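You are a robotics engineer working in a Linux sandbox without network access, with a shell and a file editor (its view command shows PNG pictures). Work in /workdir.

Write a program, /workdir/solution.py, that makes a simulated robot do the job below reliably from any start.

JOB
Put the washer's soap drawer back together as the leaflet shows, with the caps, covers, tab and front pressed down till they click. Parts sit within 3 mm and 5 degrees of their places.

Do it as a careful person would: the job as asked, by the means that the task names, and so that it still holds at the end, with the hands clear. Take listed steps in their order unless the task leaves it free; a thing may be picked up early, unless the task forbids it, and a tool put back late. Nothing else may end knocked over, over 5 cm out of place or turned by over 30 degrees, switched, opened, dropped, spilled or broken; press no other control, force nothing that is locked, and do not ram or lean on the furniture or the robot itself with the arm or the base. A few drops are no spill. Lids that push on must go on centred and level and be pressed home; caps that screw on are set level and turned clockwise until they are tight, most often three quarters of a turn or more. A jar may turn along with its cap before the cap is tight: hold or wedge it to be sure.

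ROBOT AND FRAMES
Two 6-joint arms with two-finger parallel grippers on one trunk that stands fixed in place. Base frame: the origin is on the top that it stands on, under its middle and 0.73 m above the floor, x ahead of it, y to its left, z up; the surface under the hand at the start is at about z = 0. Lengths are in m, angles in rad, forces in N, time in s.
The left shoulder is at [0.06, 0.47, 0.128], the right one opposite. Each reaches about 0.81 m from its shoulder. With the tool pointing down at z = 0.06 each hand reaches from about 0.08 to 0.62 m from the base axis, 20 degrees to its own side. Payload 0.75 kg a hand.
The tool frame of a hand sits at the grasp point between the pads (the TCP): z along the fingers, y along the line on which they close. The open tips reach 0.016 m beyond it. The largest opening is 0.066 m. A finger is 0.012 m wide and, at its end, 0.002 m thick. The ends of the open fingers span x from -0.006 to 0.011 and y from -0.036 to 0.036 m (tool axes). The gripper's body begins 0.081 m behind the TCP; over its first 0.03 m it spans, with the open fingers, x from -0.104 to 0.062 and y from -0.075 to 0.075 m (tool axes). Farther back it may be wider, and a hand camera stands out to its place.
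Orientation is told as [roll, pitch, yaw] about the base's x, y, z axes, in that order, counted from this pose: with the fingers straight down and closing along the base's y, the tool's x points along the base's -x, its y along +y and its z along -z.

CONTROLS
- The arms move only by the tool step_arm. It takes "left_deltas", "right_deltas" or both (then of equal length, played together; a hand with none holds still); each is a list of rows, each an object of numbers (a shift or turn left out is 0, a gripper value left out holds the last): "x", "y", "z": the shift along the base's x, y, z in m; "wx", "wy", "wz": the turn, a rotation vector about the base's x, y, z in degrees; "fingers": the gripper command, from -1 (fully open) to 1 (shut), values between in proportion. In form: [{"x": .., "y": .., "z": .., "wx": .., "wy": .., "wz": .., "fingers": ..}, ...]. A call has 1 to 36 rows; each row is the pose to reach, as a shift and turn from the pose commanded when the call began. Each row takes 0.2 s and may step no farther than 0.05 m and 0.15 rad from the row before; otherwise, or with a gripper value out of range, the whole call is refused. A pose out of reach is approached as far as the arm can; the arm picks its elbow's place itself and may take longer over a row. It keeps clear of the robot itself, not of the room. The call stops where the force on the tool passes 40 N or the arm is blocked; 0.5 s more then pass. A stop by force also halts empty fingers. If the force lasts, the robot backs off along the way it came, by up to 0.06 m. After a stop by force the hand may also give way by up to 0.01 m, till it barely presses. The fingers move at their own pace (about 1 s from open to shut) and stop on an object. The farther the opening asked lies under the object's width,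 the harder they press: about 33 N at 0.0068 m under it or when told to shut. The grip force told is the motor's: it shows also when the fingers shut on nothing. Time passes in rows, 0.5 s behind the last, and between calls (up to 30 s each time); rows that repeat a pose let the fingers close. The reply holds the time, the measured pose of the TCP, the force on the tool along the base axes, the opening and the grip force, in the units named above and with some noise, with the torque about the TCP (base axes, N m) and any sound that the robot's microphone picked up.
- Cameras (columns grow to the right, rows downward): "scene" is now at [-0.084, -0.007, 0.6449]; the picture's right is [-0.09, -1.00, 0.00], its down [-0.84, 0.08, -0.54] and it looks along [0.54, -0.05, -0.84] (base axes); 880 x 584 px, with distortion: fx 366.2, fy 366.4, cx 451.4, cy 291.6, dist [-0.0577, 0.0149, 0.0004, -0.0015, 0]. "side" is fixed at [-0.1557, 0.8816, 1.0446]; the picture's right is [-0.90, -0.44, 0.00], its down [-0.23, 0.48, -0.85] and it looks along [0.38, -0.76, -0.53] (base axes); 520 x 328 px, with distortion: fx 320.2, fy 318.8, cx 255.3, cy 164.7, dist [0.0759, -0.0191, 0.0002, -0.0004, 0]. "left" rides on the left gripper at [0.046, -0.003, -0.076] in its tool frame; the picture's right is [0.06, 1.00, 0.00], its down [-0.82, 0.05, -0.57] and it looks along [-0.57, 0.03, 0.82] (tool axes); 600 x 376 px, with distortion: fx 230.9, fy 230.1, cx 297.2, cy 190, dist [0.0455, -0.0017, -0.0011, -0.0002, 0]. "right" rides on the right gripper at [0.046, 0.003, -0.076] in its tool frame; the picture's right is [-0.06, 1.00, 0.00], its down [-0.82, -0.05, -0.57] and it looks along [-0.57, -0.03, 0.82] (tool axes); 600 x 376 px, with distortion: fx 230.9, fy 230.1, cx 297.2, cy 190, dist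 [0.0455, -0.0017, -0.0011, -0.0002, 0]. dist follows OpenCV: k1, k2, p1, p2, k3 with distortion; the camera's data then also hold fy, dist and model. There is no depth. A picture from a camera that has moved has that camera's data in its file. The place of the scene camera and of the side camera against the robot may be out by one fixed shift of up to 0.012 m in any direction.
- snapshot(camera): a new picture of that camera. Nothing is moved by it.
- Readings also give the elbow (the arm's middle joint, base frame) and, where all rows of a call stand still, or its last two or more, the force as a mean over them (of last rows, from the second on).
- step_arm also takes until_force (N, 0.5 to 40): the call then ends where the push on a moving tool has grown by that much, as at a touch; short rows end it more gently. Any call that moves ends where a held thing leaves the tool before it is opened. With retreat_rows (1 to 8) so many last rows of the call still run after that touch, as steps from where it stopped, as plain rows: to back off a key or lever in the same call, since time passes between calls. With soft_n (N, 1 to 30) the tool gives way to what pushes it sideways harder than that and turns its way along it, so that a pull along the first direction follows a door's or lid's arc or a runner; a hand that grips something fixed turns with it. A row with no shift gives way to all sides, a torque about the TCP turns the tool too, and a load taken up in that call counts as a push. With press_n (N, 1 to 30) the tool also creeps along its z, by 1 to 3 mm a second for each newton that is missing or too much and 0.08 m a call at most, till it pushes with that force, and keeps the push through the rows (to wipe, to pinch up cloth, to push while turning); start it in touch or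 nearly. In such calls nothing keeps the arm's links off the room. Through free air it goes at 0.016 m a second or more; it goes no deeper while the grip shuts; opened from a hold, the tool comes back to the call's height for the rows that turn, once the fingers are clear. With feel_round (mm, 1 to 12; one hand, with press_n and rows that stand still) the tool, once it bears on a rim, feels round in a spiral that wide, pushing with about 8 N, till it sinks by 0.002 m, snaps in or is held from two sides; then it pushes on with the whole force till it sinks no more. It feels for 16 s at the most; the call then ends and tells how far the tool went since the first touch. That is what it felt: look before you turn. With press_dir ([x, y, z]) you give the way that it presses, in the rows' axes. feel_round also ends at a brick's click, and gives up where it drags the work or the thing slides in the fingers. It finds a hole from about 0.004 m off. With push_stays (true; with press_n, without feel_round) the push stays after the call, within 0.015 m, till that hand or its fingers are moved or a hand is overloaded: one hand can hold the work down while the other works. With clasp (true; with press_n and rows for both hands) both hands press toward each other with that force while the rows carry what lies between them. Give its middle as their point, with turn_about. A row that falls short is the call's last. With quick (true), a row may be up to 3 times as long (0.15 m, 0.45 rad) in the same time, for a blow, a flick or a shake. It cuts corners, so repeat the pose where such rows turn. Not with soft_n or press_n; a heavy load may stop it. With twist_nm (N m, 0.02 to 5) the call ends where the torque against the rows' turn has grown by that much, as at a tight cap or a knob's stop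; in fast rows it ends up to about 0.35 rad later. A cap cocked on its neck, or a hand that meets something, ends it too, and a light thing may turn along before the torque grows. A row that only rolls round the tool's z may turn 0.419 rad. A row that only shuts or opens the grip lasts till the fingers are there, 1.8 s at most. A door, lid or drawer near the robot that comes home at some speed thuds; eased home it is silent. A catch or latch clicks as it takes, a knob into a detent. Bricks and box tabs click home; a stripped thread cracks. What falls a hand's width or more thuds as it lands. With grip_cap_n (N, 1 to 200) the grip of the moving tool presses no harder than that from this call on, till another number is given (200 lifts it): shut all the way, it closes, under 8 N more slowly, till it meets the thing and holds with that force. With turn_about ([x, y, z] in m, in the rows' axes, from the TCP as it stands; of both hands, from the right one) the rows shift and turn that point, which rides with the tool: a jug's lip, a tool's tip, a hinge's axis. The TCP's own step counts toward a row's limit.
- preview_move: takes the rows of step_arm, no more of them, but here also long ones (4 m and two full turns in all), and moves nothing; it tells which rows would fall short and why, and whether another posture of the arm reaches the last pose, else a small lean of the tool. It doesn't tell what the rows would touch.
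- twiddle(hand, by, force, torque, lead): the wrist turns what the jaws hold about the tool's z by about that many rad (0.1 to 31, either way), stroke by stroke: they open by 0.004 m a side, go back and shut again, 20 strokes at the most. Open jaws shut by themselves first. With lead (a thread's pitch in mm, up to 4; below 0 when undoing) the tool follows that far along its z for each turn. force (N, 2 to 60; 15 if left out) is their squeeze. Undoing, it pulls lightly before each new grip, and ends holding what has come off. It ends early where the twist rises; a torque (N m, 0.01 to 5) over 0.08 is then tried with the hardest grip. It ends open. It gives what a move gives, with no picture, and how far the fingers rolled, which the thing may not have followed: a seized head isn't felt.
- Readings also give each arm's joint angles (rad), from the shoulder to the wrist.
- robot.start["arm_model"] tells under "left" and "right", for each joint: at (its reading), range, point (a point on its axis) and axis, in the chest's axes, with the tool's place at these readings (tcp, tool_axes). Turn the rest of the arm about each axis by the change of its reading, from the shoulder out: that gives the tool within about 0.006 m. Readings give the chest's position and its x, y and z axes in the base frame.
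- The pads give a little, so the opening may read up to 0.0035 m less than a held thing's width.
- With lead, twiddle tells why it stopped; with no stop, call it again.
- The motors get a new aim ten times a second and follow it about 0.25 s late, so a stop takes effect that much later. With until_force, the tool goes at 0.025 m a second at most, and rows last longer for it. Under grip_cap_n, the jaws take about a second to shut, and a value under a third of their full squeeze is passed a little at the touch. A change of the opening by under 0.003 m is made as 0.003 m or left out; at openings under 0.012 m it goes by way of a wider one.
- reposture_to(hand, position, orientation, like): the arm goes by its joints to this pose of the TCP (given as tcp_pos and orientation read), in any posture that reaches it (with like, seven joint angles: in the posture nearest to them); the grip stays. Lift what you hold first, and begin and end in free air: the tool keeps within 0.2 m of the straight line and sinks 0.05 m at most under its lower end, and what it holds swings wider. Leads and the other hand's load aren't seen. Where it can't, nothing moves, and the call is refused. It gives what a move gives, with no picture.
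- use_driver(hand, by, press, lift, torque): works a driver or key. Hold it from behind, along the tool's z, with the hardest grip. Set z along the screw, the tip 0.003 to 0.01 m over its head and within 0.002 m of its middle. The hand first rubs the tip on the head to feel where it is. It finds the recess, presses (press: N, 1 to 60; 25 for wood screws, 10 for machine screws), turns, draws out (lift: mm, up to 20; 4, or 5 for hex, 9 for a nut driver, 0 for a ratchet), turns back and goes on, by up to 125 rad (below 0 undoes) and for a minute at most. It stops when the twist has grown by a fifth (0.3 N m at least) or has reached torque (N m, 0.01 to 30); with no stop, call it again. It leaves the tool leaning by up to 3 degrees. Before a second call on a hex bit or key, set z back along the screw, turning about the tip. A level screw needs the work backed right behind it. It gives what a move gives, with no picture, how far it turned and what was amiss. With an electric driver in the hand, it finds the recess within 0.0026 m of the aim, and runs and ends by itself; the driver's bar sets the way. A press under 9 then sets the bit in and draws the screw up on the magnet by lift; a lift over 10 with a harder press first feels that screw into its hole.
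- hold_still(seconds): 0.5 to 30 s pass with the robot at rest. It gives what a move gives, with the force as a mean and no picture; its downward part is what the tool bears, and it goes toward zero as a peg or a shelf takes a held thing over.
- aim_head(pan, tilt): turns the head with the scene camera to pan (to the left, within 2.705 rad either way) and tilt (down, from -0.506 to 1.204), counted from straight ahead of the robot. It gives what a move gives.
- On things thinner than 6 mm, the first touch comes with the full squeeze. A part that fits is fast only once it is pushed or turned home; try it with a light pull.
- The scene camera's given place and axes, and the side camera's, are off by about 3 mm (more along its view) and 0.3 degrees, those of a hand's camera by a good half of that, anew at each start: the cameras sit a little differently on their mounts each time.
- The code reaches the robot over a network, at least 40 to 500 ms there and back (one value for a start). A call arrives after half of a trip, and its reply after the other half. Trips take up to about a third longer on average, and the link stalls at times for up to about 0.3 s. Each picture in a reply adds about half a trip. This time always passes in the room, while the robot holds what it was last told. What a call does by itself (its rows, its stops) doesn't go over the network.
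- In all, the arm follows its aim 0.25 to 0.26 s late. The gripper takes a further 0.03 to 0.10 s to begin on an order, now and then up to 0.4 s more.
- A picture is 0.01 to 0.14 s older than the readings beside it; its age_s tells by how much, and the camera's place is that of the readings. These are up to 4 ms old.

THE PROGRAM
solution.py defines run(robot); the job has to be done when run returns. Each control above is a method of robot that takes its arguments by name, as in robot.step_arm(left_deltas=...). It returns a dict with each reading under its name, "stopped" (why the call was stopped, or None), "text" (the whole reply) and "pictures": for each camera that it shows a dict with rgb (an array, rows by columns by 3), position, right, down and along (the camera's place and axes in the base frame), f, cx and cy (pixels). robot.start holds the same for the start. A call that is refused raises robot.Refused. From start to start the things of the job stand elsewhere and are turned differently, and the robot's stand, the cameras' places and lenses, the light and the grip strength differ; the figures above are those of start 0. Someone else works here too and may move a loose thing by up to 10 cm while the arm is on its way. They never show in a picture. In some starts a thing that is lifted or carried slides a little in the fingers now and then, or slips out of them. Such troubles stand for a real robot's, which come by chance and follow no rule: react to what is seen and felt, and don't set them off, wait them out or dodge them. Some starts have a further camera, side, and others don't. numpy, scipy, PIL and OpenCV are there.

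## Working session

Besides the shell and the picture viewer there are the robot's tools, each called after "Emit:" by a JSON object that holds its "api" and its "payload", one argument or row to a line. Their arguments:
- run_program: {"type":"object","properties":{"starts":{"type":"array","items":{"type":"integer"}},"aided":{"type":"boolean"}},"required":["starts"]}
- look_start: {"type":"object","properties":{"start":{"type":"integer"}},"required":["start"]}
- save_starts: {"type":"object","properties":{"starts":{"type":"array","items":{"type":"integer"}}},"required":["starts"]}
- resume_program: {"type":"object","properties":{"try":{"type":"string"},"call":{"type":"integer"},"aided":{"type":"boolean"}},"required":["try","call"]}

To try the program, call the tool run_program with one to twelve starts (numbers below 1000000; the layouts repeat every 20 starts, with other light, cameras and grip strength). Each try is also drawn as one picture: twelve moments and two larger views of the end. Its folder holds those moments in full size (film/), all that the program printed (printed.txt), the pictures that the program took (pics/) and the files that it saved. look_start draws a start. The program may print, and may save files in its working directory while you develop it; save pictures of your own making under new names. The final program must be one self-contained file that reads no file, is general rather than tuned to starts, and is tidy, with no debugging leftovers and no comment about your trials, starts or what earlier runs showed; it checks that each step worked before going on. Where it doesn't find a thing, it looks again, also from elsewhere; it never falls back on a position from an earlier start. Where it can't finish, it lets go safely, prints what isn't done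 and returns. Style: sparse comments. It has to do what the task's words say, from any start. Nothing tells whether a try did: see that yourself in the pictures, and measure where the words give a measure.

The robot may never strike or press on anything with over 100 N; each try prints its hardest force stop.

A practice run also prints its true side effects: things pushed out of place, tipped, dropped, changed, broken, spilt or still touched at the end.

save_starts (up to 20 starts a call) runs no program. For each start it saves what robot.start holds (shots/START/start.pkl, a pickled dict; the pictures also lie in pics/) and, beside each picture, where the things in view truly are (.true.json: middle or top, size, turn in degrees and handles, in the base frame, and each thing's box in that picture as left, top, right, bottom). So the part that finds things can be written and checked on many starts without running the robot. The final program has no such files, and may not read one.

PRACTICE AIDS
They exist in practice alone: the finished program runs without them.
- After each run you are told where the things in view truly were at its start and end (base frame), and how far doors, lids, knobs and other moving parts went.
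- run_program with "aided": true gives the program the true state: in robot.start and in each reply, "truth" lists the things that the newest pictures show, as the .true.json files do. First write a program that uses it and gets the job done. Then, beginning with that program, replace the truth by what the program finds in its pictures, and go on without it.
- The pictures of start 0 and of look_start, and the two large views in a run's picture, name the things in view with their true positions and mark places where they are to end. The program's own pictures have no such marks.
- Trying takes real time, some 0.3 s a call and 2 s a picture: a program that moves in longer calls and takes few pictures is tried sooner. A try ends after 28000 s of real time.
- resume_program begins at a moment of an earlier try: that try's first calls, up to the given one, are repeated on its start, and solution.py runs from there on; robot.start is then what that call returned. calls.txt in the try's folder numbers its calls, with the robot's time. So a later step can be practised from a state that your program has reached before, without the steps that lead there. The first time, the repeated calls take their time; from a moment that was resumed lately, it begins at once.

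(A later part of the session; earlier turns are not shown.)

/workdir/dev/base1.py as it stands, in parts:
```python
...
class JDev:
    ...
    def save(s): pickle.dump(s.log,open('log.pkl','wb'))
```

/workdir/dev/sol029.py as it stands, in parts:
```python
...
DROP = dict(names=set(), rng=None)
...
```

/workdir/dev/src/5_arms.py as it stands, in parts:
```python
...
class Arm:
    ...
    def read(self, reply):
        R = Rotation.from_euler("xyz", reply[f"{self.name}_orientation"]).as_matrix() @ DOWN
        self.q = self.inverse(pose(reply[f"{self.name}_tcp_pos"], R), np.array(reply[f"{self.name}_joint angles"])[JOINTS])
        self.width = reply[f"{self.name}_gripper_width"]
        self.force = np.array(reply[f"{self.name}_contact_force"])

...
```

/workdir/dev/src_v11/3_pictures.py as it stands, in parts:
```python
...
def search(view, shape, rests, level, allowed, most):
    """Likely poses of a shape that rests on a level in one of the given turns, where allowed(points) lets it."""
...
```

```bash
cd /workdir; python3 - <<'E'
import glob,re
from collections import Counter
C=Counter()
for f in sorted(glob.glob('runs/*/debug.txt')):
    L=open(f).read().split('\n')
    for i,l in enumerate(L):
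        if 'left the tool' in l:
            plan=[x for x in L[:i] if ' PLAN ' in x]
            act=[x for x in L[:i] if re.search(r'\] (PICK|SET_DOWN|INSERT|PRESS|DROP)',x)]
            prev=[x for x in L[:i] if re.search(r'(move|slide|settle|fingers)',x)][-1]
            print(f.split('/')[1], re.search(r'row \d+ \(\w+',l).group(), '|', act[-1][:45], '|', plan[-1].split('PLAN')[1][:80].split(' cpu')[0], '|', re.sub(r'\s+',' ',prev.split(']',1)[1])[:34])
E
```

```text
012_start3 row 7 (right | [430 799s] PICK liquid cup |  liquid cup right seat cost 0.2 pick yaw 5 lean 1; goal yaw 4 lean 0 |  fingers right 0 -> 25.0
012_start3 row 9 (right | [583 1197s] INSERT front panel |  front panel right seat cost 0.2 pick yaw 88 lean 0; goal yaw 94 lean 0 |  move right 20 miss [-0.8 0.5 -0.6
012_start7 row 4 (right | [352 667s] INSERT liquid cup |  liquid cup right seat cost 0.2 pick yaw -0 lean 1; goal yaw 0 lean 0 |  move left 16 miss [0.8 0.4 6.7] 0
012_start7 row 6 (right | [404 765s] INSERT release tab |  release tab right seat cost 0.1 pick yaw -3 lean 4; goal yaw 0 lean 0 |  slide right [ 0. 0. 40.] F [-0.6 
013_start2 row 4 (right | [625 1586s] PICK front panel |  front panel right seat  cost 0 pick yaw -92 lean 22; goal yaw -91 lean 0 |  slide right [ 9.6 1.2 -22. ] F [-
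013_start2 row 3 (right | [698 1958s] PICK front panel |  front panel right seat  cost 0 pick yaw 87 lean 22; goal yaw 89 lean 0 |  slide right [ 9.2 0.8 -24. ] F [-
014_start26 row 20 (left | [238 416s] SET_DOWN bleach cover |  bleach cover left table held cost 0 pick yaw -1 lean 2; goal yaw -45 lean 0 |  slide left [ 0. 0. 40.] F [-0.2 0
014_start29 row 20 (left | [211 368s] SET_DOWN bleach cover |  bleach cover left table held cost 0 pick yaw -0 lean 2; goal yaw -45 lean 0 |  slide left [ 0. 0. 40.] F [-1. 0.
015_start36 row 4 (right | [1313 2490s] INSERT front panel |  front panel right seat held cost 2 pick yaw 88 lean 3; goal yaw 84 lean 2 |  slide right [ 0. 0. 40.] F [-0.8 
015_start38 row 4 (right | [466 870s] INSERT release tab |  release tab right seat held cost 40 pick yaw 89 lean 50; goal yaw -89 lean 40 c |  slide right [ 0. 0. 40.] F [ 0.1 
016_start41 row 8 (right | [67 175s] INSERT right gate |  right gate right seat held cost 32 pick yaw 91 lean 53; goal yaw 180 lean 32 cp |  slide right [ 0. 0. 40.] F [ 0.5 
016_start45 row 7 (right | [23 78s] PICK liquid cup |  liquid cup right seat  cost 0 pick yaw 7 lean 0; goal yaw -0 lean 0 |  fingers right 0 -> 24.8
017_start1000 row 7 (right | [58 158s] INSERT bleach cap |  bleach cap right seat held cost 0 pick yaw 75 lean 2; goal yaw 60 lean 0 |  slide right [ 0. 0. 40.] F [ 0.2 
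017_start1000 row 7 (left | [151 335s] PICK softener cap |  softener cap left table  cost 0 pick yaw -45 lean 0; goal yaw -75 lean 0 |  fingers left 0 -> 18.3
017_start1000 row 7 (left | [295 594s] SET_DOWN bleach cover |  bleach cover left table held cost 0 pick yaw 11 lean 2; goal yaw -45 lean 0 |  slide left [ 0. 0. 40.] F [ 0. -0
017_start1008 row 5 (right | [114 264s] INSERT softener cap |  softener cap right seat held cost 0 pick yaw 75 lean 2; goal yaw 45 lean 0 |  slide right [ 0. 0. 40.] F [ 0.2 
017_start1014 row 12 (left | [31 84s] SET_DOWN bleach cap |  bleach cap left table held cost 0 pick yaw -45 lean 2; goal yaw -75 lean 0 |  slide left [ 0. 0. 40.] F [-0.4 -
017_start1014 row 6 (right | [213 431s] INSERT softener cover |  softener cover right seat held cost 1 pick yaw -45 lean 2; goal yaw -0 lean 1 c |  slide right [ 0. 0. 40.] F [ 0.2 
018_start1031 row 7 (right | [570 1126s] PICK right gate |  right gate right rescue  cost 1 pick yaw 57 lean 1; goal yaw 57 lean 1 |  fingers right 0 -> 22.8
022_start1090 row 20 (left | [210 371s] SET_DOWN bleach cover |  bleach cover left table held cost 1 pick yaw 1 lean 3; goal yaw -45 lean 1 |  slide left [ 0. 0. 40.] F [ 0.3 0
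022_start1090 row 7 (right | [488 854s] PICK front panel |  front panel right seat  cost 0 pick yaw 90 lean 1; goal yaw 90 lean 0 |  fingers right 0 -> 15.4
022_start1093 row 9 (right | [55 126s] INSERT bleach cap |  bleach cap right seat held cost 0 pick yaw 76 lean 1; goal yaw 60 lean 0 |  slide right [ 0. 0. 40.] F [ 0.2 
022_start1099 row 7 (right | [299 559s] PICK right gate |  right gate right seat  cost 0 pick yaw 94 lean 3; goal yaw 90 lean 0 |  fingers right 0 -> 10.7
028_start2002 row 4 (right | [367 743s] SET_DOWN front panel |  front panel right table held cost 2 pick yaw 90 lean 2; goal yaw 90 lean 2 |  slide right [ 0. 0. 40.] F [ 1. -
028_start2002 row 6 (left | [501 1118s] INSERT left gate |  left gate left seat held cost 32 pick yaw -91 lean 53; goal yaw -180 lean 32 cp |  slide left [ 0. 0. 40.] F [ 0.6 0
028_start2005 row 7 (right | [439 926s] PICK left gate |  left gate right table  cost 2 pick yaw 102 lean 3; goal yaw 135 lean 2 |  fingers right 0 -> 22.9
028_start2005 row 7 (right | [584 1233s] INSERT release tab |  release tab right seat held cost 0 pick yaw 5 lean 5; goal yaw 0 lean 0 |  slide right [ 0. 0. 40.] F [-0.2 
028_start2006 row 7 (right | [240 445s] INSERT softener cover |  softener cover right seat held cost 0 pick yaw -45 lean 1; goal yaw 181 lean 0  |  slide right [ 0. 0. 40.] F [-0.3 
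028_start2009 row 4 (right | [115 240s] INSERT softener cap |  softener cap right seat held cost 1 pick yaw 75 lean 2; goal yaw 45 lean 1 |  slide right [ 0. 0. 40.] F [-0.6 
028_start2011 row 5 (left | [227 433s] SET_DOWN bleach cover |  bleach cover left table held cost 0 pick yaw -0 lean 2; goal yaw -45 lean 0 |  slide left [ 0. 0. 40.] F [-0.8 0
028_start2011 row 6 (right | [295 557s] INSERT right gate |  right gate right seat held cost 0 pick yaw 94 lean 3; goal yaw 90 lean 0 |  slide right [ 0. 0. 40.] F [ 0.8 
029_start2008 row 4 (right | [205 442s] INSERT softener cover |  softener cover right seat held cost 0 pick yaw -45 lean 2; goal yaw 0 lean 0 cp |  slide right [ 0. 0. 40.] F [-0.3 
029_start2014 row 5 (right | [646 1430s] SET_DOWN front panel |  front panel right table held cost 56 pick yaw 181 lean 34; goal yaw 136 lean 56 |  slide right [ 0. 0. 40.] F [ 0. -
029_start2015 row 23 (right | [113 238s] SET_DOWN softener cap |  softener cap right table held cost 48 pick yaw 39 lean 41; goal yaw 45 lean 48  |  slide right [ 0. 0. 40.] F [ 0.5 
029_start2015 row 8 (right | [294 576s] INSERT bleach cover |  bleach cover right seat held cost 0 pick yaw -46 lean 2; goal yaw -1 lean 0 |  slide right [ 0. 0. 40.] F [ 0.2 
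029_start2016 row 12 (right | [507 1064s] SET_DOWN release tab |  release tab right table held cost 9 pick yaw -2 lean 7; goal yaw 90 lean 9 |  slide right [ 0. 0. 40.] F [-1. -
029_start2017 row 8 (right | [50 111s] INSERT bleach cap |  bleach cap right seat held cost 0 pick yaw 75 lean 2; goal yaw 60 lean 0 |  slide right [ 0. 0. 40.] F [ 0.4 
029_start2018 row 9 (right | [462 1016s] INSERT release tab |  release tab right seat held cost 9 pick yaw -1 lean 8; goal yaw 1 lean 9 |  slide right [ 0. 0. 40.] F [-0.4 
```

```bash
cd /workdir; python3 - <<'E'
from PIL import Image, ImageDraw
d='runs/036_start125/pics/'
names='392_scene 394_left 396_left 399_left 401_scene 403_left 405_left 409_left 411_left 415_left 418_left 422_left 424_left 429_left 431_left 435_left 439_left 443_left 445_right 448_right 450_right 455_right 457_scene 459_right'.split()
W,H=400,260
S=Image.new('RGB',(W*4,H*6))
for i,n in enumerate(names):
    im=Image.open(d+n+'.png').convert('RGB')
    if 'scene' in n:
        im=im.crop((300,160,700,420))
    im=im.resize((W,H))
    ImageDraw.Draw(im).text((3,3),n,fill='yellow')
    S.paste(im,((i%4)*W,(i//4)*H))
S.save('v/s125b.png')
E
for r in 014_start26 014_start29 022_start1090; do grep -B4 -A6 -m1 "left the tool" runs/$r/debug.txt | cut -c1-190; echo; done
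```

```text
[237 416s]     slide left [ 0.  0. 40.] F [-0.2  0.5 -2.7] w 10.8 at [391.5 231.4  48.3] up 1.00 yaw -1
[238 416s]   track left bleach cover ok 88/1.00/13 88/1.00/13  at [391.6 231.2  48.2] up 1.00 yaw -1 err [-4.4  1.2  0.2]
[238 416s] PLAN bleach cover left table held cost 0 pick yaw -1 lean 2; goal yaw -45 lean 0 cpu 34
[238 416s] SET_DOWN bleach cover
[239 422s]   ROBOT ['stopped in row 20 (left hand): the held thing left the tool; the commanded pose is now the measured one']
[239 422s] TROUBLE the left hand was stopped on its way
[239 422s] OVERVIEW
[240 427s]     move left 22 miss [ 4.1 -2.7  6.9] 0.6deg F [-2.4 -0.7 -1.3] w 0.0 tcp [334.1 467.3 196.9]
[241 427s]   track scene tub ok 1542/0.80/349 1542/0.80/349  [374.7 -66.1  29.2] err [-4.3  1.9  0.2]
[241 427s]   track scene leaflet ok 148/0.95/46 148/0.95/46  [612.8 -78.7 132.3] 
[241 427s]   track scene right gate ok 141/0.82/20 141/0.81/20  at [ 357.2 -385.6   36.3] up 1.00 yaw 3 err [ 6.2 -7.6 -7.7]

[210 368s]     slide left [ 0.  0. 40.] F [-1.   0.5 -1.4] w 10.9 at [398.2 231.6  47.6] up 1.00 yaw -0
[211 368s]   track left bleach cover ok 91/1.00/12 91/1.00/12  at [398.4 231.1  47.6] up 1.00 yaw -0 err [3.4 2.1 0.6]
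[211 368s] PLAN bleach cover left table held cost 0 pick yaw -0 lean 2; goal yaw -45 lean 0 cpu 35
[211 368s] SET_DOWN bleach cover
[212 373s]   ROBOT ['stopped in row 20 (left hand): the held thing left the tool; the commanded pose is now the measured one']
[212 373s] TROUBLE the left hand was stopped on its way
[212 373s] OVERVIEW
[213 378s]     move left 22 miss [ 2.7 -2.8  7.3] 0.2deg F [-2.3 -0.9 -0.5] w 0.0 tcp [332.7 467.2 197.3]
[214 378s]   track scene tub ok 1543/0.82/350 1543/0.82/350  [381.9 -63.1  29.1] err [2.9 2.9 0.1]
[214 378s]   track scene leaflet ok 155/0.93/44 155/0.93/44  [595.7   0.9 134.4] 
[214 378s]   track scene right gate ok 141/0.84/22 141/0.83/22  at [ 356.7 -382.6   40.4] up 1.00 yaw 0 err [10.7 -2.6 -3.6]

[209 371s]     slide left [ 0.  0. 40.] F [ 0.3  0.7 -1.4] w 10.9 at [399.6 240.4  46.5] up 1.00 yaw 1
[210 371s]   track left bleach cover ok 97/1.00/13 97/1.00/13  at [399.6 240.3  46.3] up 1.00 yaw 1 err [-1.4  3.3 -0.7]
[210 371s] PLAN bleach cover left table held cost 1 pick yaw 1 lean 3; goal yaw -45 lean 1 cpu 32
[210 371s] SET_DOWN bleach cover
[211 376s]   ROBOT ['stopped in row 20 (left hand): the held thing left the tool; the commanded pose is now the measured one']
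[211 376s] TROUBLE the left hand was stopped on its way
[211 376s] OVERVIEW
[212 381s]     move left 22 miss [ 2.2 -1.9  7.4] 0.4deg F [-2.7 -0.5 -1.7] w 0.0 tcp [332.2 468.1 197.4]
[213 381s]   track scene tub ok 1543/0.76/329 1543/0.77/329  [376.8 -62.2  28.4] err [-0.2  3.8 -0.6]
[213 381s]   track scene leaflet ok 147/0.97/42 147/0.97/42  [587.3 -40.4 133.5] 
[213 381s]   track scene right gate ok 141/0.80/19 141/0.78/19  at [ 355.2 -384.6   41.8] up 1.00 yaw 1 err [ 6.2 -1.6 -2.2]
```

View /workdir/v/s125b.png

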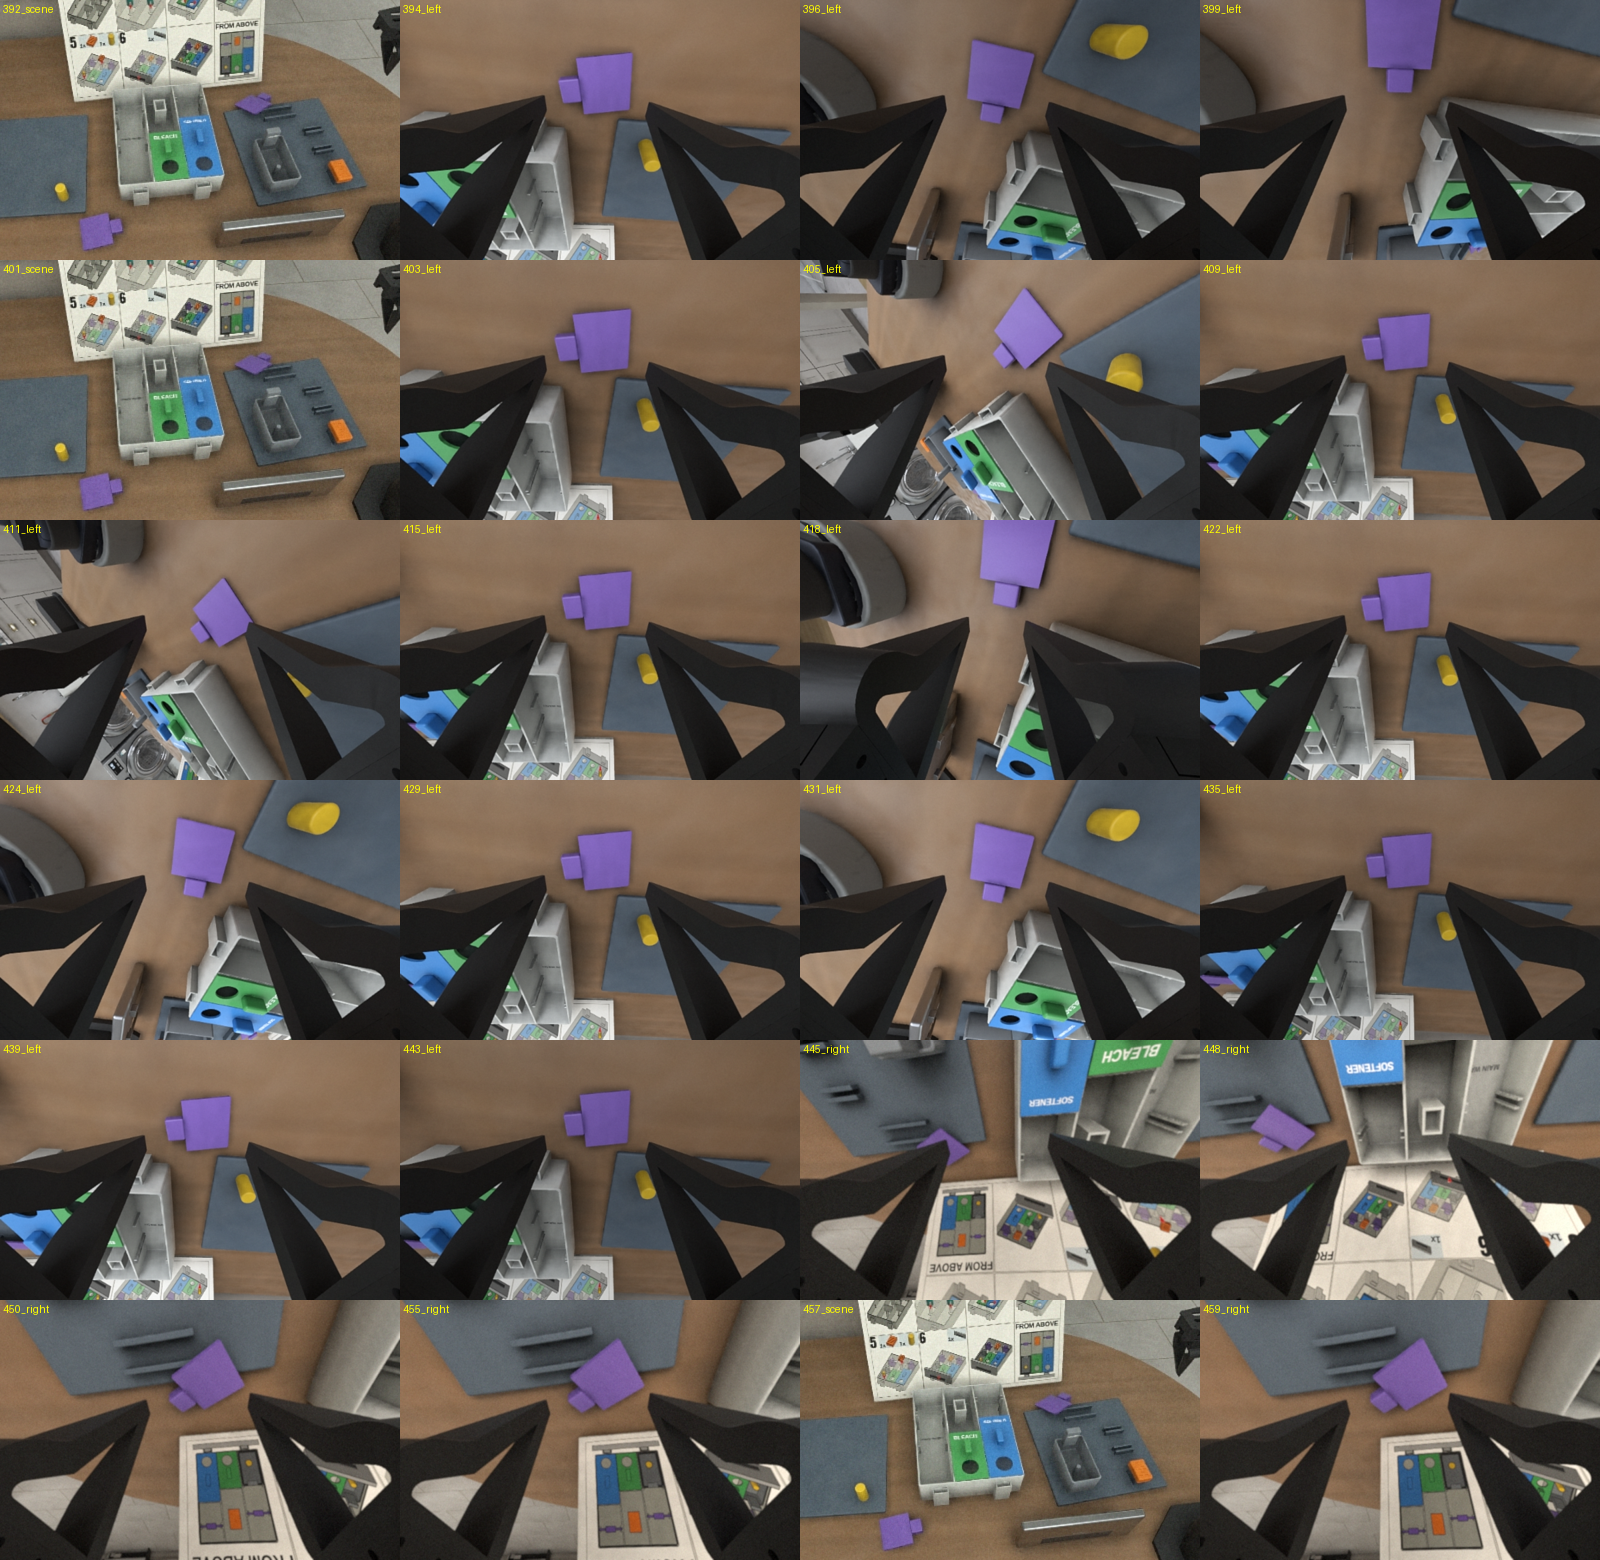

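Emit:
{"api": "save_starts", "payload": {
  "starts": [125]
}}

```text
shots/125: start.pkl, pics/000_scene.true.json, pics/000_right.true.json, pics/000_left.true.json, pics/000_side.true.json
```

```bash
cd /workdir; cat dev/src/6_world.py
```

```text
# ---------------------------------------------------------------- the filter

SWAY = variances(0.35, 0.1)
WORKPLACE = (0.04, -0.6), (0.72, 0.6)  # corners; farther out the floor could pass for a grey thing
ANYWHERE = (-0.1, -0.85), (0.72, 0.85)
GOOD, FAIR = 0.68, 0.52  # the share of its edges that a thing must show: anywhere, and in its known place


def doubt(thing, T, shift, angle, pivot=None):
    """Covariance of a thing at pose T that may be off by so many mm and degrees."""
    cov = spread(T, apply(T, thing.shape.centre) if pivot is None else pivot, shift, angle)
    if thing.round:
        cov[5], cov[:, 5] = 0, 0
    return cov + variances(0.001, 0.001)


def sliding(thing):
    """How a held thing can slide between the fingers."""
    return doubt(thing, thing.T, (3, 0.1, 3), (0.2 if thing.holder.grip.square else 8, 8, 0.2), PAD)


class Head:
    name = "scene"

    def __init__(self):
        self.errors = np.zeros(6)
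        self.span = self.balance = self.given = self.view = None

    def camera(self):
        return self.given @ twist(self.errors)


class World:
    """A Kalman filter over the errors of the arms and cameras and the poses of all things."""

    def __init__(self, robot):
        self.robot, self.head = robot, Head()
        self.arms = [Arm(robot, "left", 1), Arm(robot, "right", -1)]
        self.tub, self.leaflet, self.parts = make_things()
        self.things = [self.tub, self.leaflet] + self.parts
        arm = block_diag(np.diag([0.025, 0.02, 0.02, 0.05, 0.05, 0.06]) ** 2, variances(1.5, 0.2), SWAY)
        blocks = [arm, arm, variances(7, 0.35)] + [np.eye(6)] * len(self.things)
        self.P, first = block_diag(*blocks), 0
        for item, block in zip(self.arms + [self.head] + self.things, blocks):
            item.span, first = slice(first, first + len(block)), first + len(block)

    def other(self, arm):
        return self.arms[arm is self.arms[0]]

    def around(self, thing):
        """The other things whose places are known, except those that sit in it."""
        return [t for t in self.things if t.T is not None and t is not thing and not (t.home and thing in (self.tub, t.host))]

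    def screens(self, thing):
        return [(t.shape, t.place()) for t in self.around(thing)]

    def rows(self, item, first=0):
        return np.eye(len(self.P))[item.span][first:first + 6]

    def tool_rows(self, arm):
        """How the tool's pose, in its own axes, depends on the state."""
        T, J, _ = arm.forward(arm.q + arm.errors[:6])
        return block_diag(T[:3, :3].T, T[:3, :3].T) @ J @ self.rows(arm) + self.rows(arm, 12)

    def camera_rows(self, eye):
        if eye is self.head:
            return self.rows(eye)
        return adjoint(inv(eye.mount)) @ self.tool_rows(eye) + self.rows(eye, 6)

    def pose_rows(self, item):
        if item in self.arms:
            return self.tool_rows(item)
        return self.rows(item) + (adjoint(inv(item.T)) @ self.pose_rows(item.holder) if item.holder else 0)

    def learn(self, H, S, miss, left=0):
        """Takes in a measurement that depends on the state by H; its covariance shrinks from S to left."""
        gain = np.linalg.solve(S, H @ self.P).T
        change = gain @ miss
        self.P -= gain @ (S - left) @ gain.T
        self.P = (self.P + self.P.T) / 2
        for item in self.arms + [self.head]:
            item.errors += change[item.span]
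        for arm in self.arms:
            joints = slice(arm.span.start, arm.span.start + 6)
            self.P[joints, joints] += np.eye(6) * (0.05 * norm(change[joints])) ** 2
        for item in self.things:
            if item.T is not None:
                item.T = item.T @ twist(change[item.span])

    def loosen(self, thing, cov):
        self.P[thing.span, thing.span] += cov

    def reset(self, thing, T, shift, angle, holder=None):
        thing.T, thing.holder = T, holder
        self.P[thing.span], self.P[:, thing.span] = 0, 0
        self.loosen(thing, doubt(thing, thing.place(), shift, angle))

    def rename(self, thing, T):
        """Swaps a thing's pose for T, which looks alike."""
        F, change = np.eye(len(self.P)), inv(thing.place()) @ T
        F[thing.span, thing.span] = adjoint(inv(change))
        self.P, thing.T = F @ self.P @ F.T, thing.T @ change

    def rebase(self, thing, holder):
        """Hands a thing's pose over to a holder, or back to the base frame."""
        T, rows = thing.place(), self.pose_rows(thing)
        if holder:
            T = inv(holder.place()) @ T
            rows = rows - adjoint(inv(T)) @ self.pose_rows(holder)
        F = np.eye(len(self.P))
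        F[thing.span] = rows
        self.P, thing.T, thing.holder = F @ self.P @ F.T, T, holder
        for arm in self.arms:
            arm.held = next((t for t in self.parts if t.holder is arm), None)

    def clasp(self, thing, move):
        """Hands a thing over to the fingers, which centre it and set it square."""
        self.rebase(thing, move.arm)
        self.loosen(thing, doubt(thing, thing.T, (0.7, 2, 0.7), (4, 1.5, 4), PAD))
        move.arm.grip, held = move.grip, [1, 3, 5]
        miss = -twist_of(pose(-PAD) @ thing.T @ inv(move.hold) @ pose(PAD))
        H = (adjoint(pose(-PAD) @ thing.T) @ self.rows(thing))[held]
        self.learn(H, H @ self.P @ H.T + variances(0.3, (0.5, 0, 0.3))[held][:, held], miss[held])

    def wedge(self, thing, move):
        """Notes how a scooped thing has tipped about its edge on the lower finger; the opening tells how far."""
        arm = move.arm
        side, tipping = -np.sign(arm.tool()[2, 1]), np.interp(arm.width, (0.014, 0.019, 0.032), (45, 25, 0)) * DEG
        edge = np.array([0, side * arm.width / 2, 0.005])
        thing.T = pose(edge, turn(-side * tipping * X)) @ pose((0, -side * 0.0165, -0.005)) @ move.hold
        thing.holder, arm.held, arm.grip = arm, thing, move.grip
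        self.P[thing.span], self.P[:, thing.span] = 0, 0
        self.loosen(thing, doubt(thing, thing.T, (3, 1, 3), (8, 4, 1), edge))

    def forget(self, thing):
        if thing.holder:
            thing.last_held = thing.middle() * (1, 1, 0)
        if thing.T is not None:
            self.rebase(thing, None)
            thing.last_seen, thing.former, thing.T = thing.middle(), thing.T, None
        thing.inspected = False

    def accept(self, thing):
        """Notes that a part is home, where it hides some of its hosts."""
        thing.home, host, at = True, thing.host, thing.seat[:3, 3]
        self.rebase(thing, host)
        while host:
            host.looks = host.looks.with_solid(thing.shape, at)
            host, at = host.host, at + host.seat[:3, 3]

    def snap(self, eye):
        picture = self.robot.snapshot(camera=eye.name)["pictures"][eye.name]
        if eye is self.head:
            eye.given = camera_pose(picture)
        else:
            eye.q = eye.inverse(camera_pose(picture) @ inv(eye.mount), eye.q)
        for arm in self.arms:
            keep, sway = np.exp(-norm(arm.q - arm.seen_at) / 0.6), slice(arm.span.stop - 6, arm.span.stop)
            arm.errors[12:] *= keep
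            self.P[sway] *= keep
            self.P[:, sway] *= keep
            self.P[sway, sway] += (1 - keep ** 2) * SWAY
            arm.seen_at = arm.q
        view = eye.view = View(picture, eye.camera(), 1.0 if eye.balance is None else eye.balance)
        for arm in self.arms:
            for solid in hand_solids(arm.width)[:4 if arm is eye else None]:
                view.cover(apply(arm.tool(), solid))
        return view

    def balance(self, eye, view):
        """Takes a camera's colour cast from the tub's grey."""
        inside = np.random.default_rng(0).uniform((-0.1, -0.09, 0.058), (0.11, 0.09, 0.058), (600, 3))
        uv = view.pixels(apply(self.tub.T, inside))
        colours = view.image[view.index(uv[view.sees(uv)])]
        colours = colours[(colours.max(1) < 245) & (colours.min(1) > 50)]
        if len(colours) > 100:
            eye.balance = np.median(colours.mean(1, keepdims=True) / colours, axis=0)

    def track(self, eye, thing, lenient=False):
        """Fits a thing where it should be in the last picture, or near there if it has shifted, and learns from that."""
        view, T, others = eye.view, thing.place(), self.screens(thing)
        view.T = eye.camera()
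        C = inv(view.T) @ T
        H = self.pose_rows(thing) - adjoint(inv(C)) @ self.camera_rows(eye)
        blur = 0.0008 * norm(apply(C, thing.shape.centre))
        S = H @ self.P @ H.T + doubt(thing, T, blur / MM, 2 * blur / max(thing.shape.size) / DEG)
        found, least = fit(view, thing.looks, T, S, others), 150 if thing is self.tub else 15
        fair, ahead = (FAIR - 0.06, 1) if thing.shape.hue else (FAIR, 4)
        if thing.holder is None or thing.holder in self.arms:
            jump = sliding(thing) if thing.holder else doubt(thing, T, (5, 5, 1), (1, 1, 4))
            wide = fit(view, thing.looks, T, S + jump, others)
            if wide.support > 1.1 * found.support + ahead and wide.share > fair + 0.15 and wide.count > least:
                found, S = wide, S + jump
                self.loosen(thing, jump)
        if thing is self.tub and not lenient:
            fair += 0.1  # half of its edges still fit when it has been pushed lengthwise
        if found.share < fair or found.count <= least:
            return False
        self.learn(H, S, twist_of(inv(T) @ found.T), found.cov)
        view.T = eye.camera()
        if thing is self.tub and eye.balance is None:
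            self.balance(eye, view)
        return True

    def look(self, eye, things):
        """Takes a picture and gives those of the things that it shows."""
        self.snap(eye)
        return [thing for thing in things if thing.T is not None and self.track(eye, thing)]

    def rate(self, eye, thing, T, tilt, depth=0.0):
        """Fits a thing near a guess whose tilt (degrees) and distance (m) may be out; the head has a say in it."""
        others, sight = self.screens(thing), np.r_[unit(apply(inv(T), eye.view.T[:3, 3]) - thing.shape.centre), 0, 0, 0]
        cov = doubt(thing, T, 4, (tilt, tilt, max(tilt, 5))) + np.outer(sight, sight) * depth ** 2
        found = fit(eye.view, thing.looks, T, cov, others, 2)
        if eye is not self.head and found.share > FAIR:
            second = fit(self.head.view, thing.looks, found.T, found.cov + doubt(thing, found.T, 4, 1), others, 2)
            if second.count > 15:
                found.share = (found.share + second.share) / 2
        found.level = tilt < 2
        likely = (1 if found.level else 0.8) * (1 if -0.004 < thing.lowest(found.T) < 0.014 else 0.8)
        found.score = max(found.score, 0) * found.share ** 4 * likely
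        return found

    def note_backdrop(self, thing):
        """Keeps the head's picture, without a thing, to tell later where that has fallen."""
        thing.backdrop = copy.deepcopy(self.head.view)
        thing.backdrop.cover(apply(thing.place(), thing.shape.points))

    def changes(self, thing):
        """Marks the head's pixels that may have changed since a thing was picked up."""
        now, then = self.head.view, thing.backdrop
        if then is None or abs(now.T - then.T).max() > 0.03:
            return np.ones_like(now.free)
        a, b = (cv2.GaussianBlur(view.image, (0, 0), 1) for view in (now, then))
        differs = abs(a - b * np.median(a / (b + 1), axis=(0, 1))).max(2) > 8 + 0.04 * b.mean(2)
        differs = cv2.morphologyEx(np.uint8(differs), cv2.MORPH_OPEN, np.ones((4, 4)))
        return cv2.dilate(differs | 1 - (now.free & then.free), np.ones((11, 11)))

    def find(self, eye, thing, within=9):
        """Searches the last picture for a thing, however it lies, within a distance of its last place."""
        for each in (eye, self.head):
            each.view.T = each.camera()
        near, shape, changes, handled = thing.middle(), thing.looks, self.changes(thing), thing.backdrop is not None
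        rivals = [t for t in self.around(thing) if not shape.hue or shape.hue == t.shape.hue or t is self.leaflet]
        rivals = [t for t in rivals if not (handled and t is self.tub)]
        low, high = ANYWHERE if shape.hue or handled else WORKPLACE

        def vacant(P, margin):
            ok = changes[self.head.view.index(self.head.view.pixels(P))] > 0
            for rival in rivals:
                Q = apply(inv(rival.place()), P) - rival.shape.centre
                if rival is self.leaflet:
                    Q[:, 0] = np.minimum(Q[:, 0], 0)
                ok &= (abs(Q) - rival.shape.size / 2).max(1) > margin
            return ok

        def on_table(P):
            return ((P[:, :2] > low) & (P[:, :2] < high)).all(1) & (norm((P - near)[:, :2]) < within) & vacant(P, 0.004)

        def over_tub(P):
            return on_table(P) & (abs(apply(inv(self.tub.T), P))[:, :2] < (0.13, 0.11)).all(1)

        def better(old, new):
            middle, points = apply(new.T, [shape.centre]), apply(new.T, shape.points[::3])
            if new.score <= old.score or not shape.hue and new.count <= 60 or points[:, 2].min() < -0.012:
                return old
            return new if on_table(middle)[0] and vacant(points, -0.006).mean() > 0.85 else old

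        best = Fit(None)
        if thing.host and thing.host.T is not None and norm((thing.goal()[:3, 3] - near)[:2]) < 0.06:
            found = self.rate(eye, thing, thing.goal(), 1)
            best = found if thing.is_seated(found.T) else best
        former = [] if thing.former is None else [thing.former]
        rests = sorted([*thing.stands, *thing.lies], key=lambda R: -R[2, 2])
        rounds = [(rests[:1], 0.005, on_table), (rests[1:], 0.005, on_table)] + [(rests, 0.062, over_tub)] * handled
        for n, (turns, level, where) in enumerate(rounds):
            for T in search(eye.view, shape, turns, level, where, 24 if handled else 6) + former * (n == 0):
                for tilt in (1.5, 6) if n or T[2, 2] < 0.99 else (1.5,):
                    best = better(best, self.rate(eye, thing, T, tilt))
            if best.share > (0.8 if n else 0.85 if eye is self.head and not thing.round else 1):
                break
        if handled and not (best.level and best.share > 0.87):
            for T in search_anyhow(eye.view, shape, on_table) + former:
                best = better(best, self.rate(eye, thing, self.rate(eye, thing, T, 8, 0.02).T, 5, 0.01))
        if best.share < (0.6 if shape.covered or shape.hue and not handled else GOOD):
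            return False
        if thing is self.tub:
            foot = eye.view.on_plane(eye.view.pixels(apply(best.T, 0.05 * Z)), 0.05)[0] * (1, 1, 0)
            self.reset(thing, pose(foot, turn(yaw_of(best.T) * Z)), (20, 20, 0.3), (0.05, 0.05, 3))
        else:
            self.reset(thing, best.T, *(((8, 8, 4), (1, 1, 5)) if best.level else (8, (4, 4, 5))))
        thing.inspected, thing.top_known = eye is not self.head, not thing.round
        self.track(eye, thing)
        return True

    def check_top(self, view, cap):
        """Tells a cap's shut end from its open one, if the view shows either well."""
        T, radius, height = cap.place(), cap.shape.rods[0, 2], cap.shape.rods[0, 4]
        eye, a = apply(inv(T), view.T[:3, 3]), np.linspace(0, 2 * np.pi, 24, endpoint=False)
        end = height * Z * (eye[2] > height / 2)
        rings = np.array([0.15, 0.35, 0.72])[:, None, None] * radius * np.c_[np.cos(a), np.sin(a), 0 * a]
        uv = view.pixels(apply(T, end + rings))
        if abs(unit(eye - end)[2]) > 0.6 and view.sees(uv).all():
            shade = view.sample(uv).mean(2)
            hollow = shade[:2].mean() < 0.85 * np.median(shade[2])
            if hollow == end.any():
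                self.rename(cap, T @ pose(height * Z, turn(np.pi * Y)))
            cap.top_known = True

    def clearance(self, P, *but):
        """The least distance of points from the things that stand about, if it is small."""
        least = 0.06
        for thing in self.things:
            if thing.T is not None and thing.holder not in self.arms and thing not in but:
                Q = apply(inv(thing.place()), P)
                Q = Q[(abs(Q - thing.shape.centre) - thing.shape.size / 2).max(1) < least]
                least = min(least, thing.shape.distance(Q).min()) if len(Q) else least
        return least

    def arm_gap(self, arm, T, other_T=None):
        other = self.other(arm)
        (a, ra), (b, rb) = arm.spheres(T), other.spheres(other.tool() if other_T is None else other_T)
        return (norm(a[:, None] - b) - ra[:, None] - rb).min()
```

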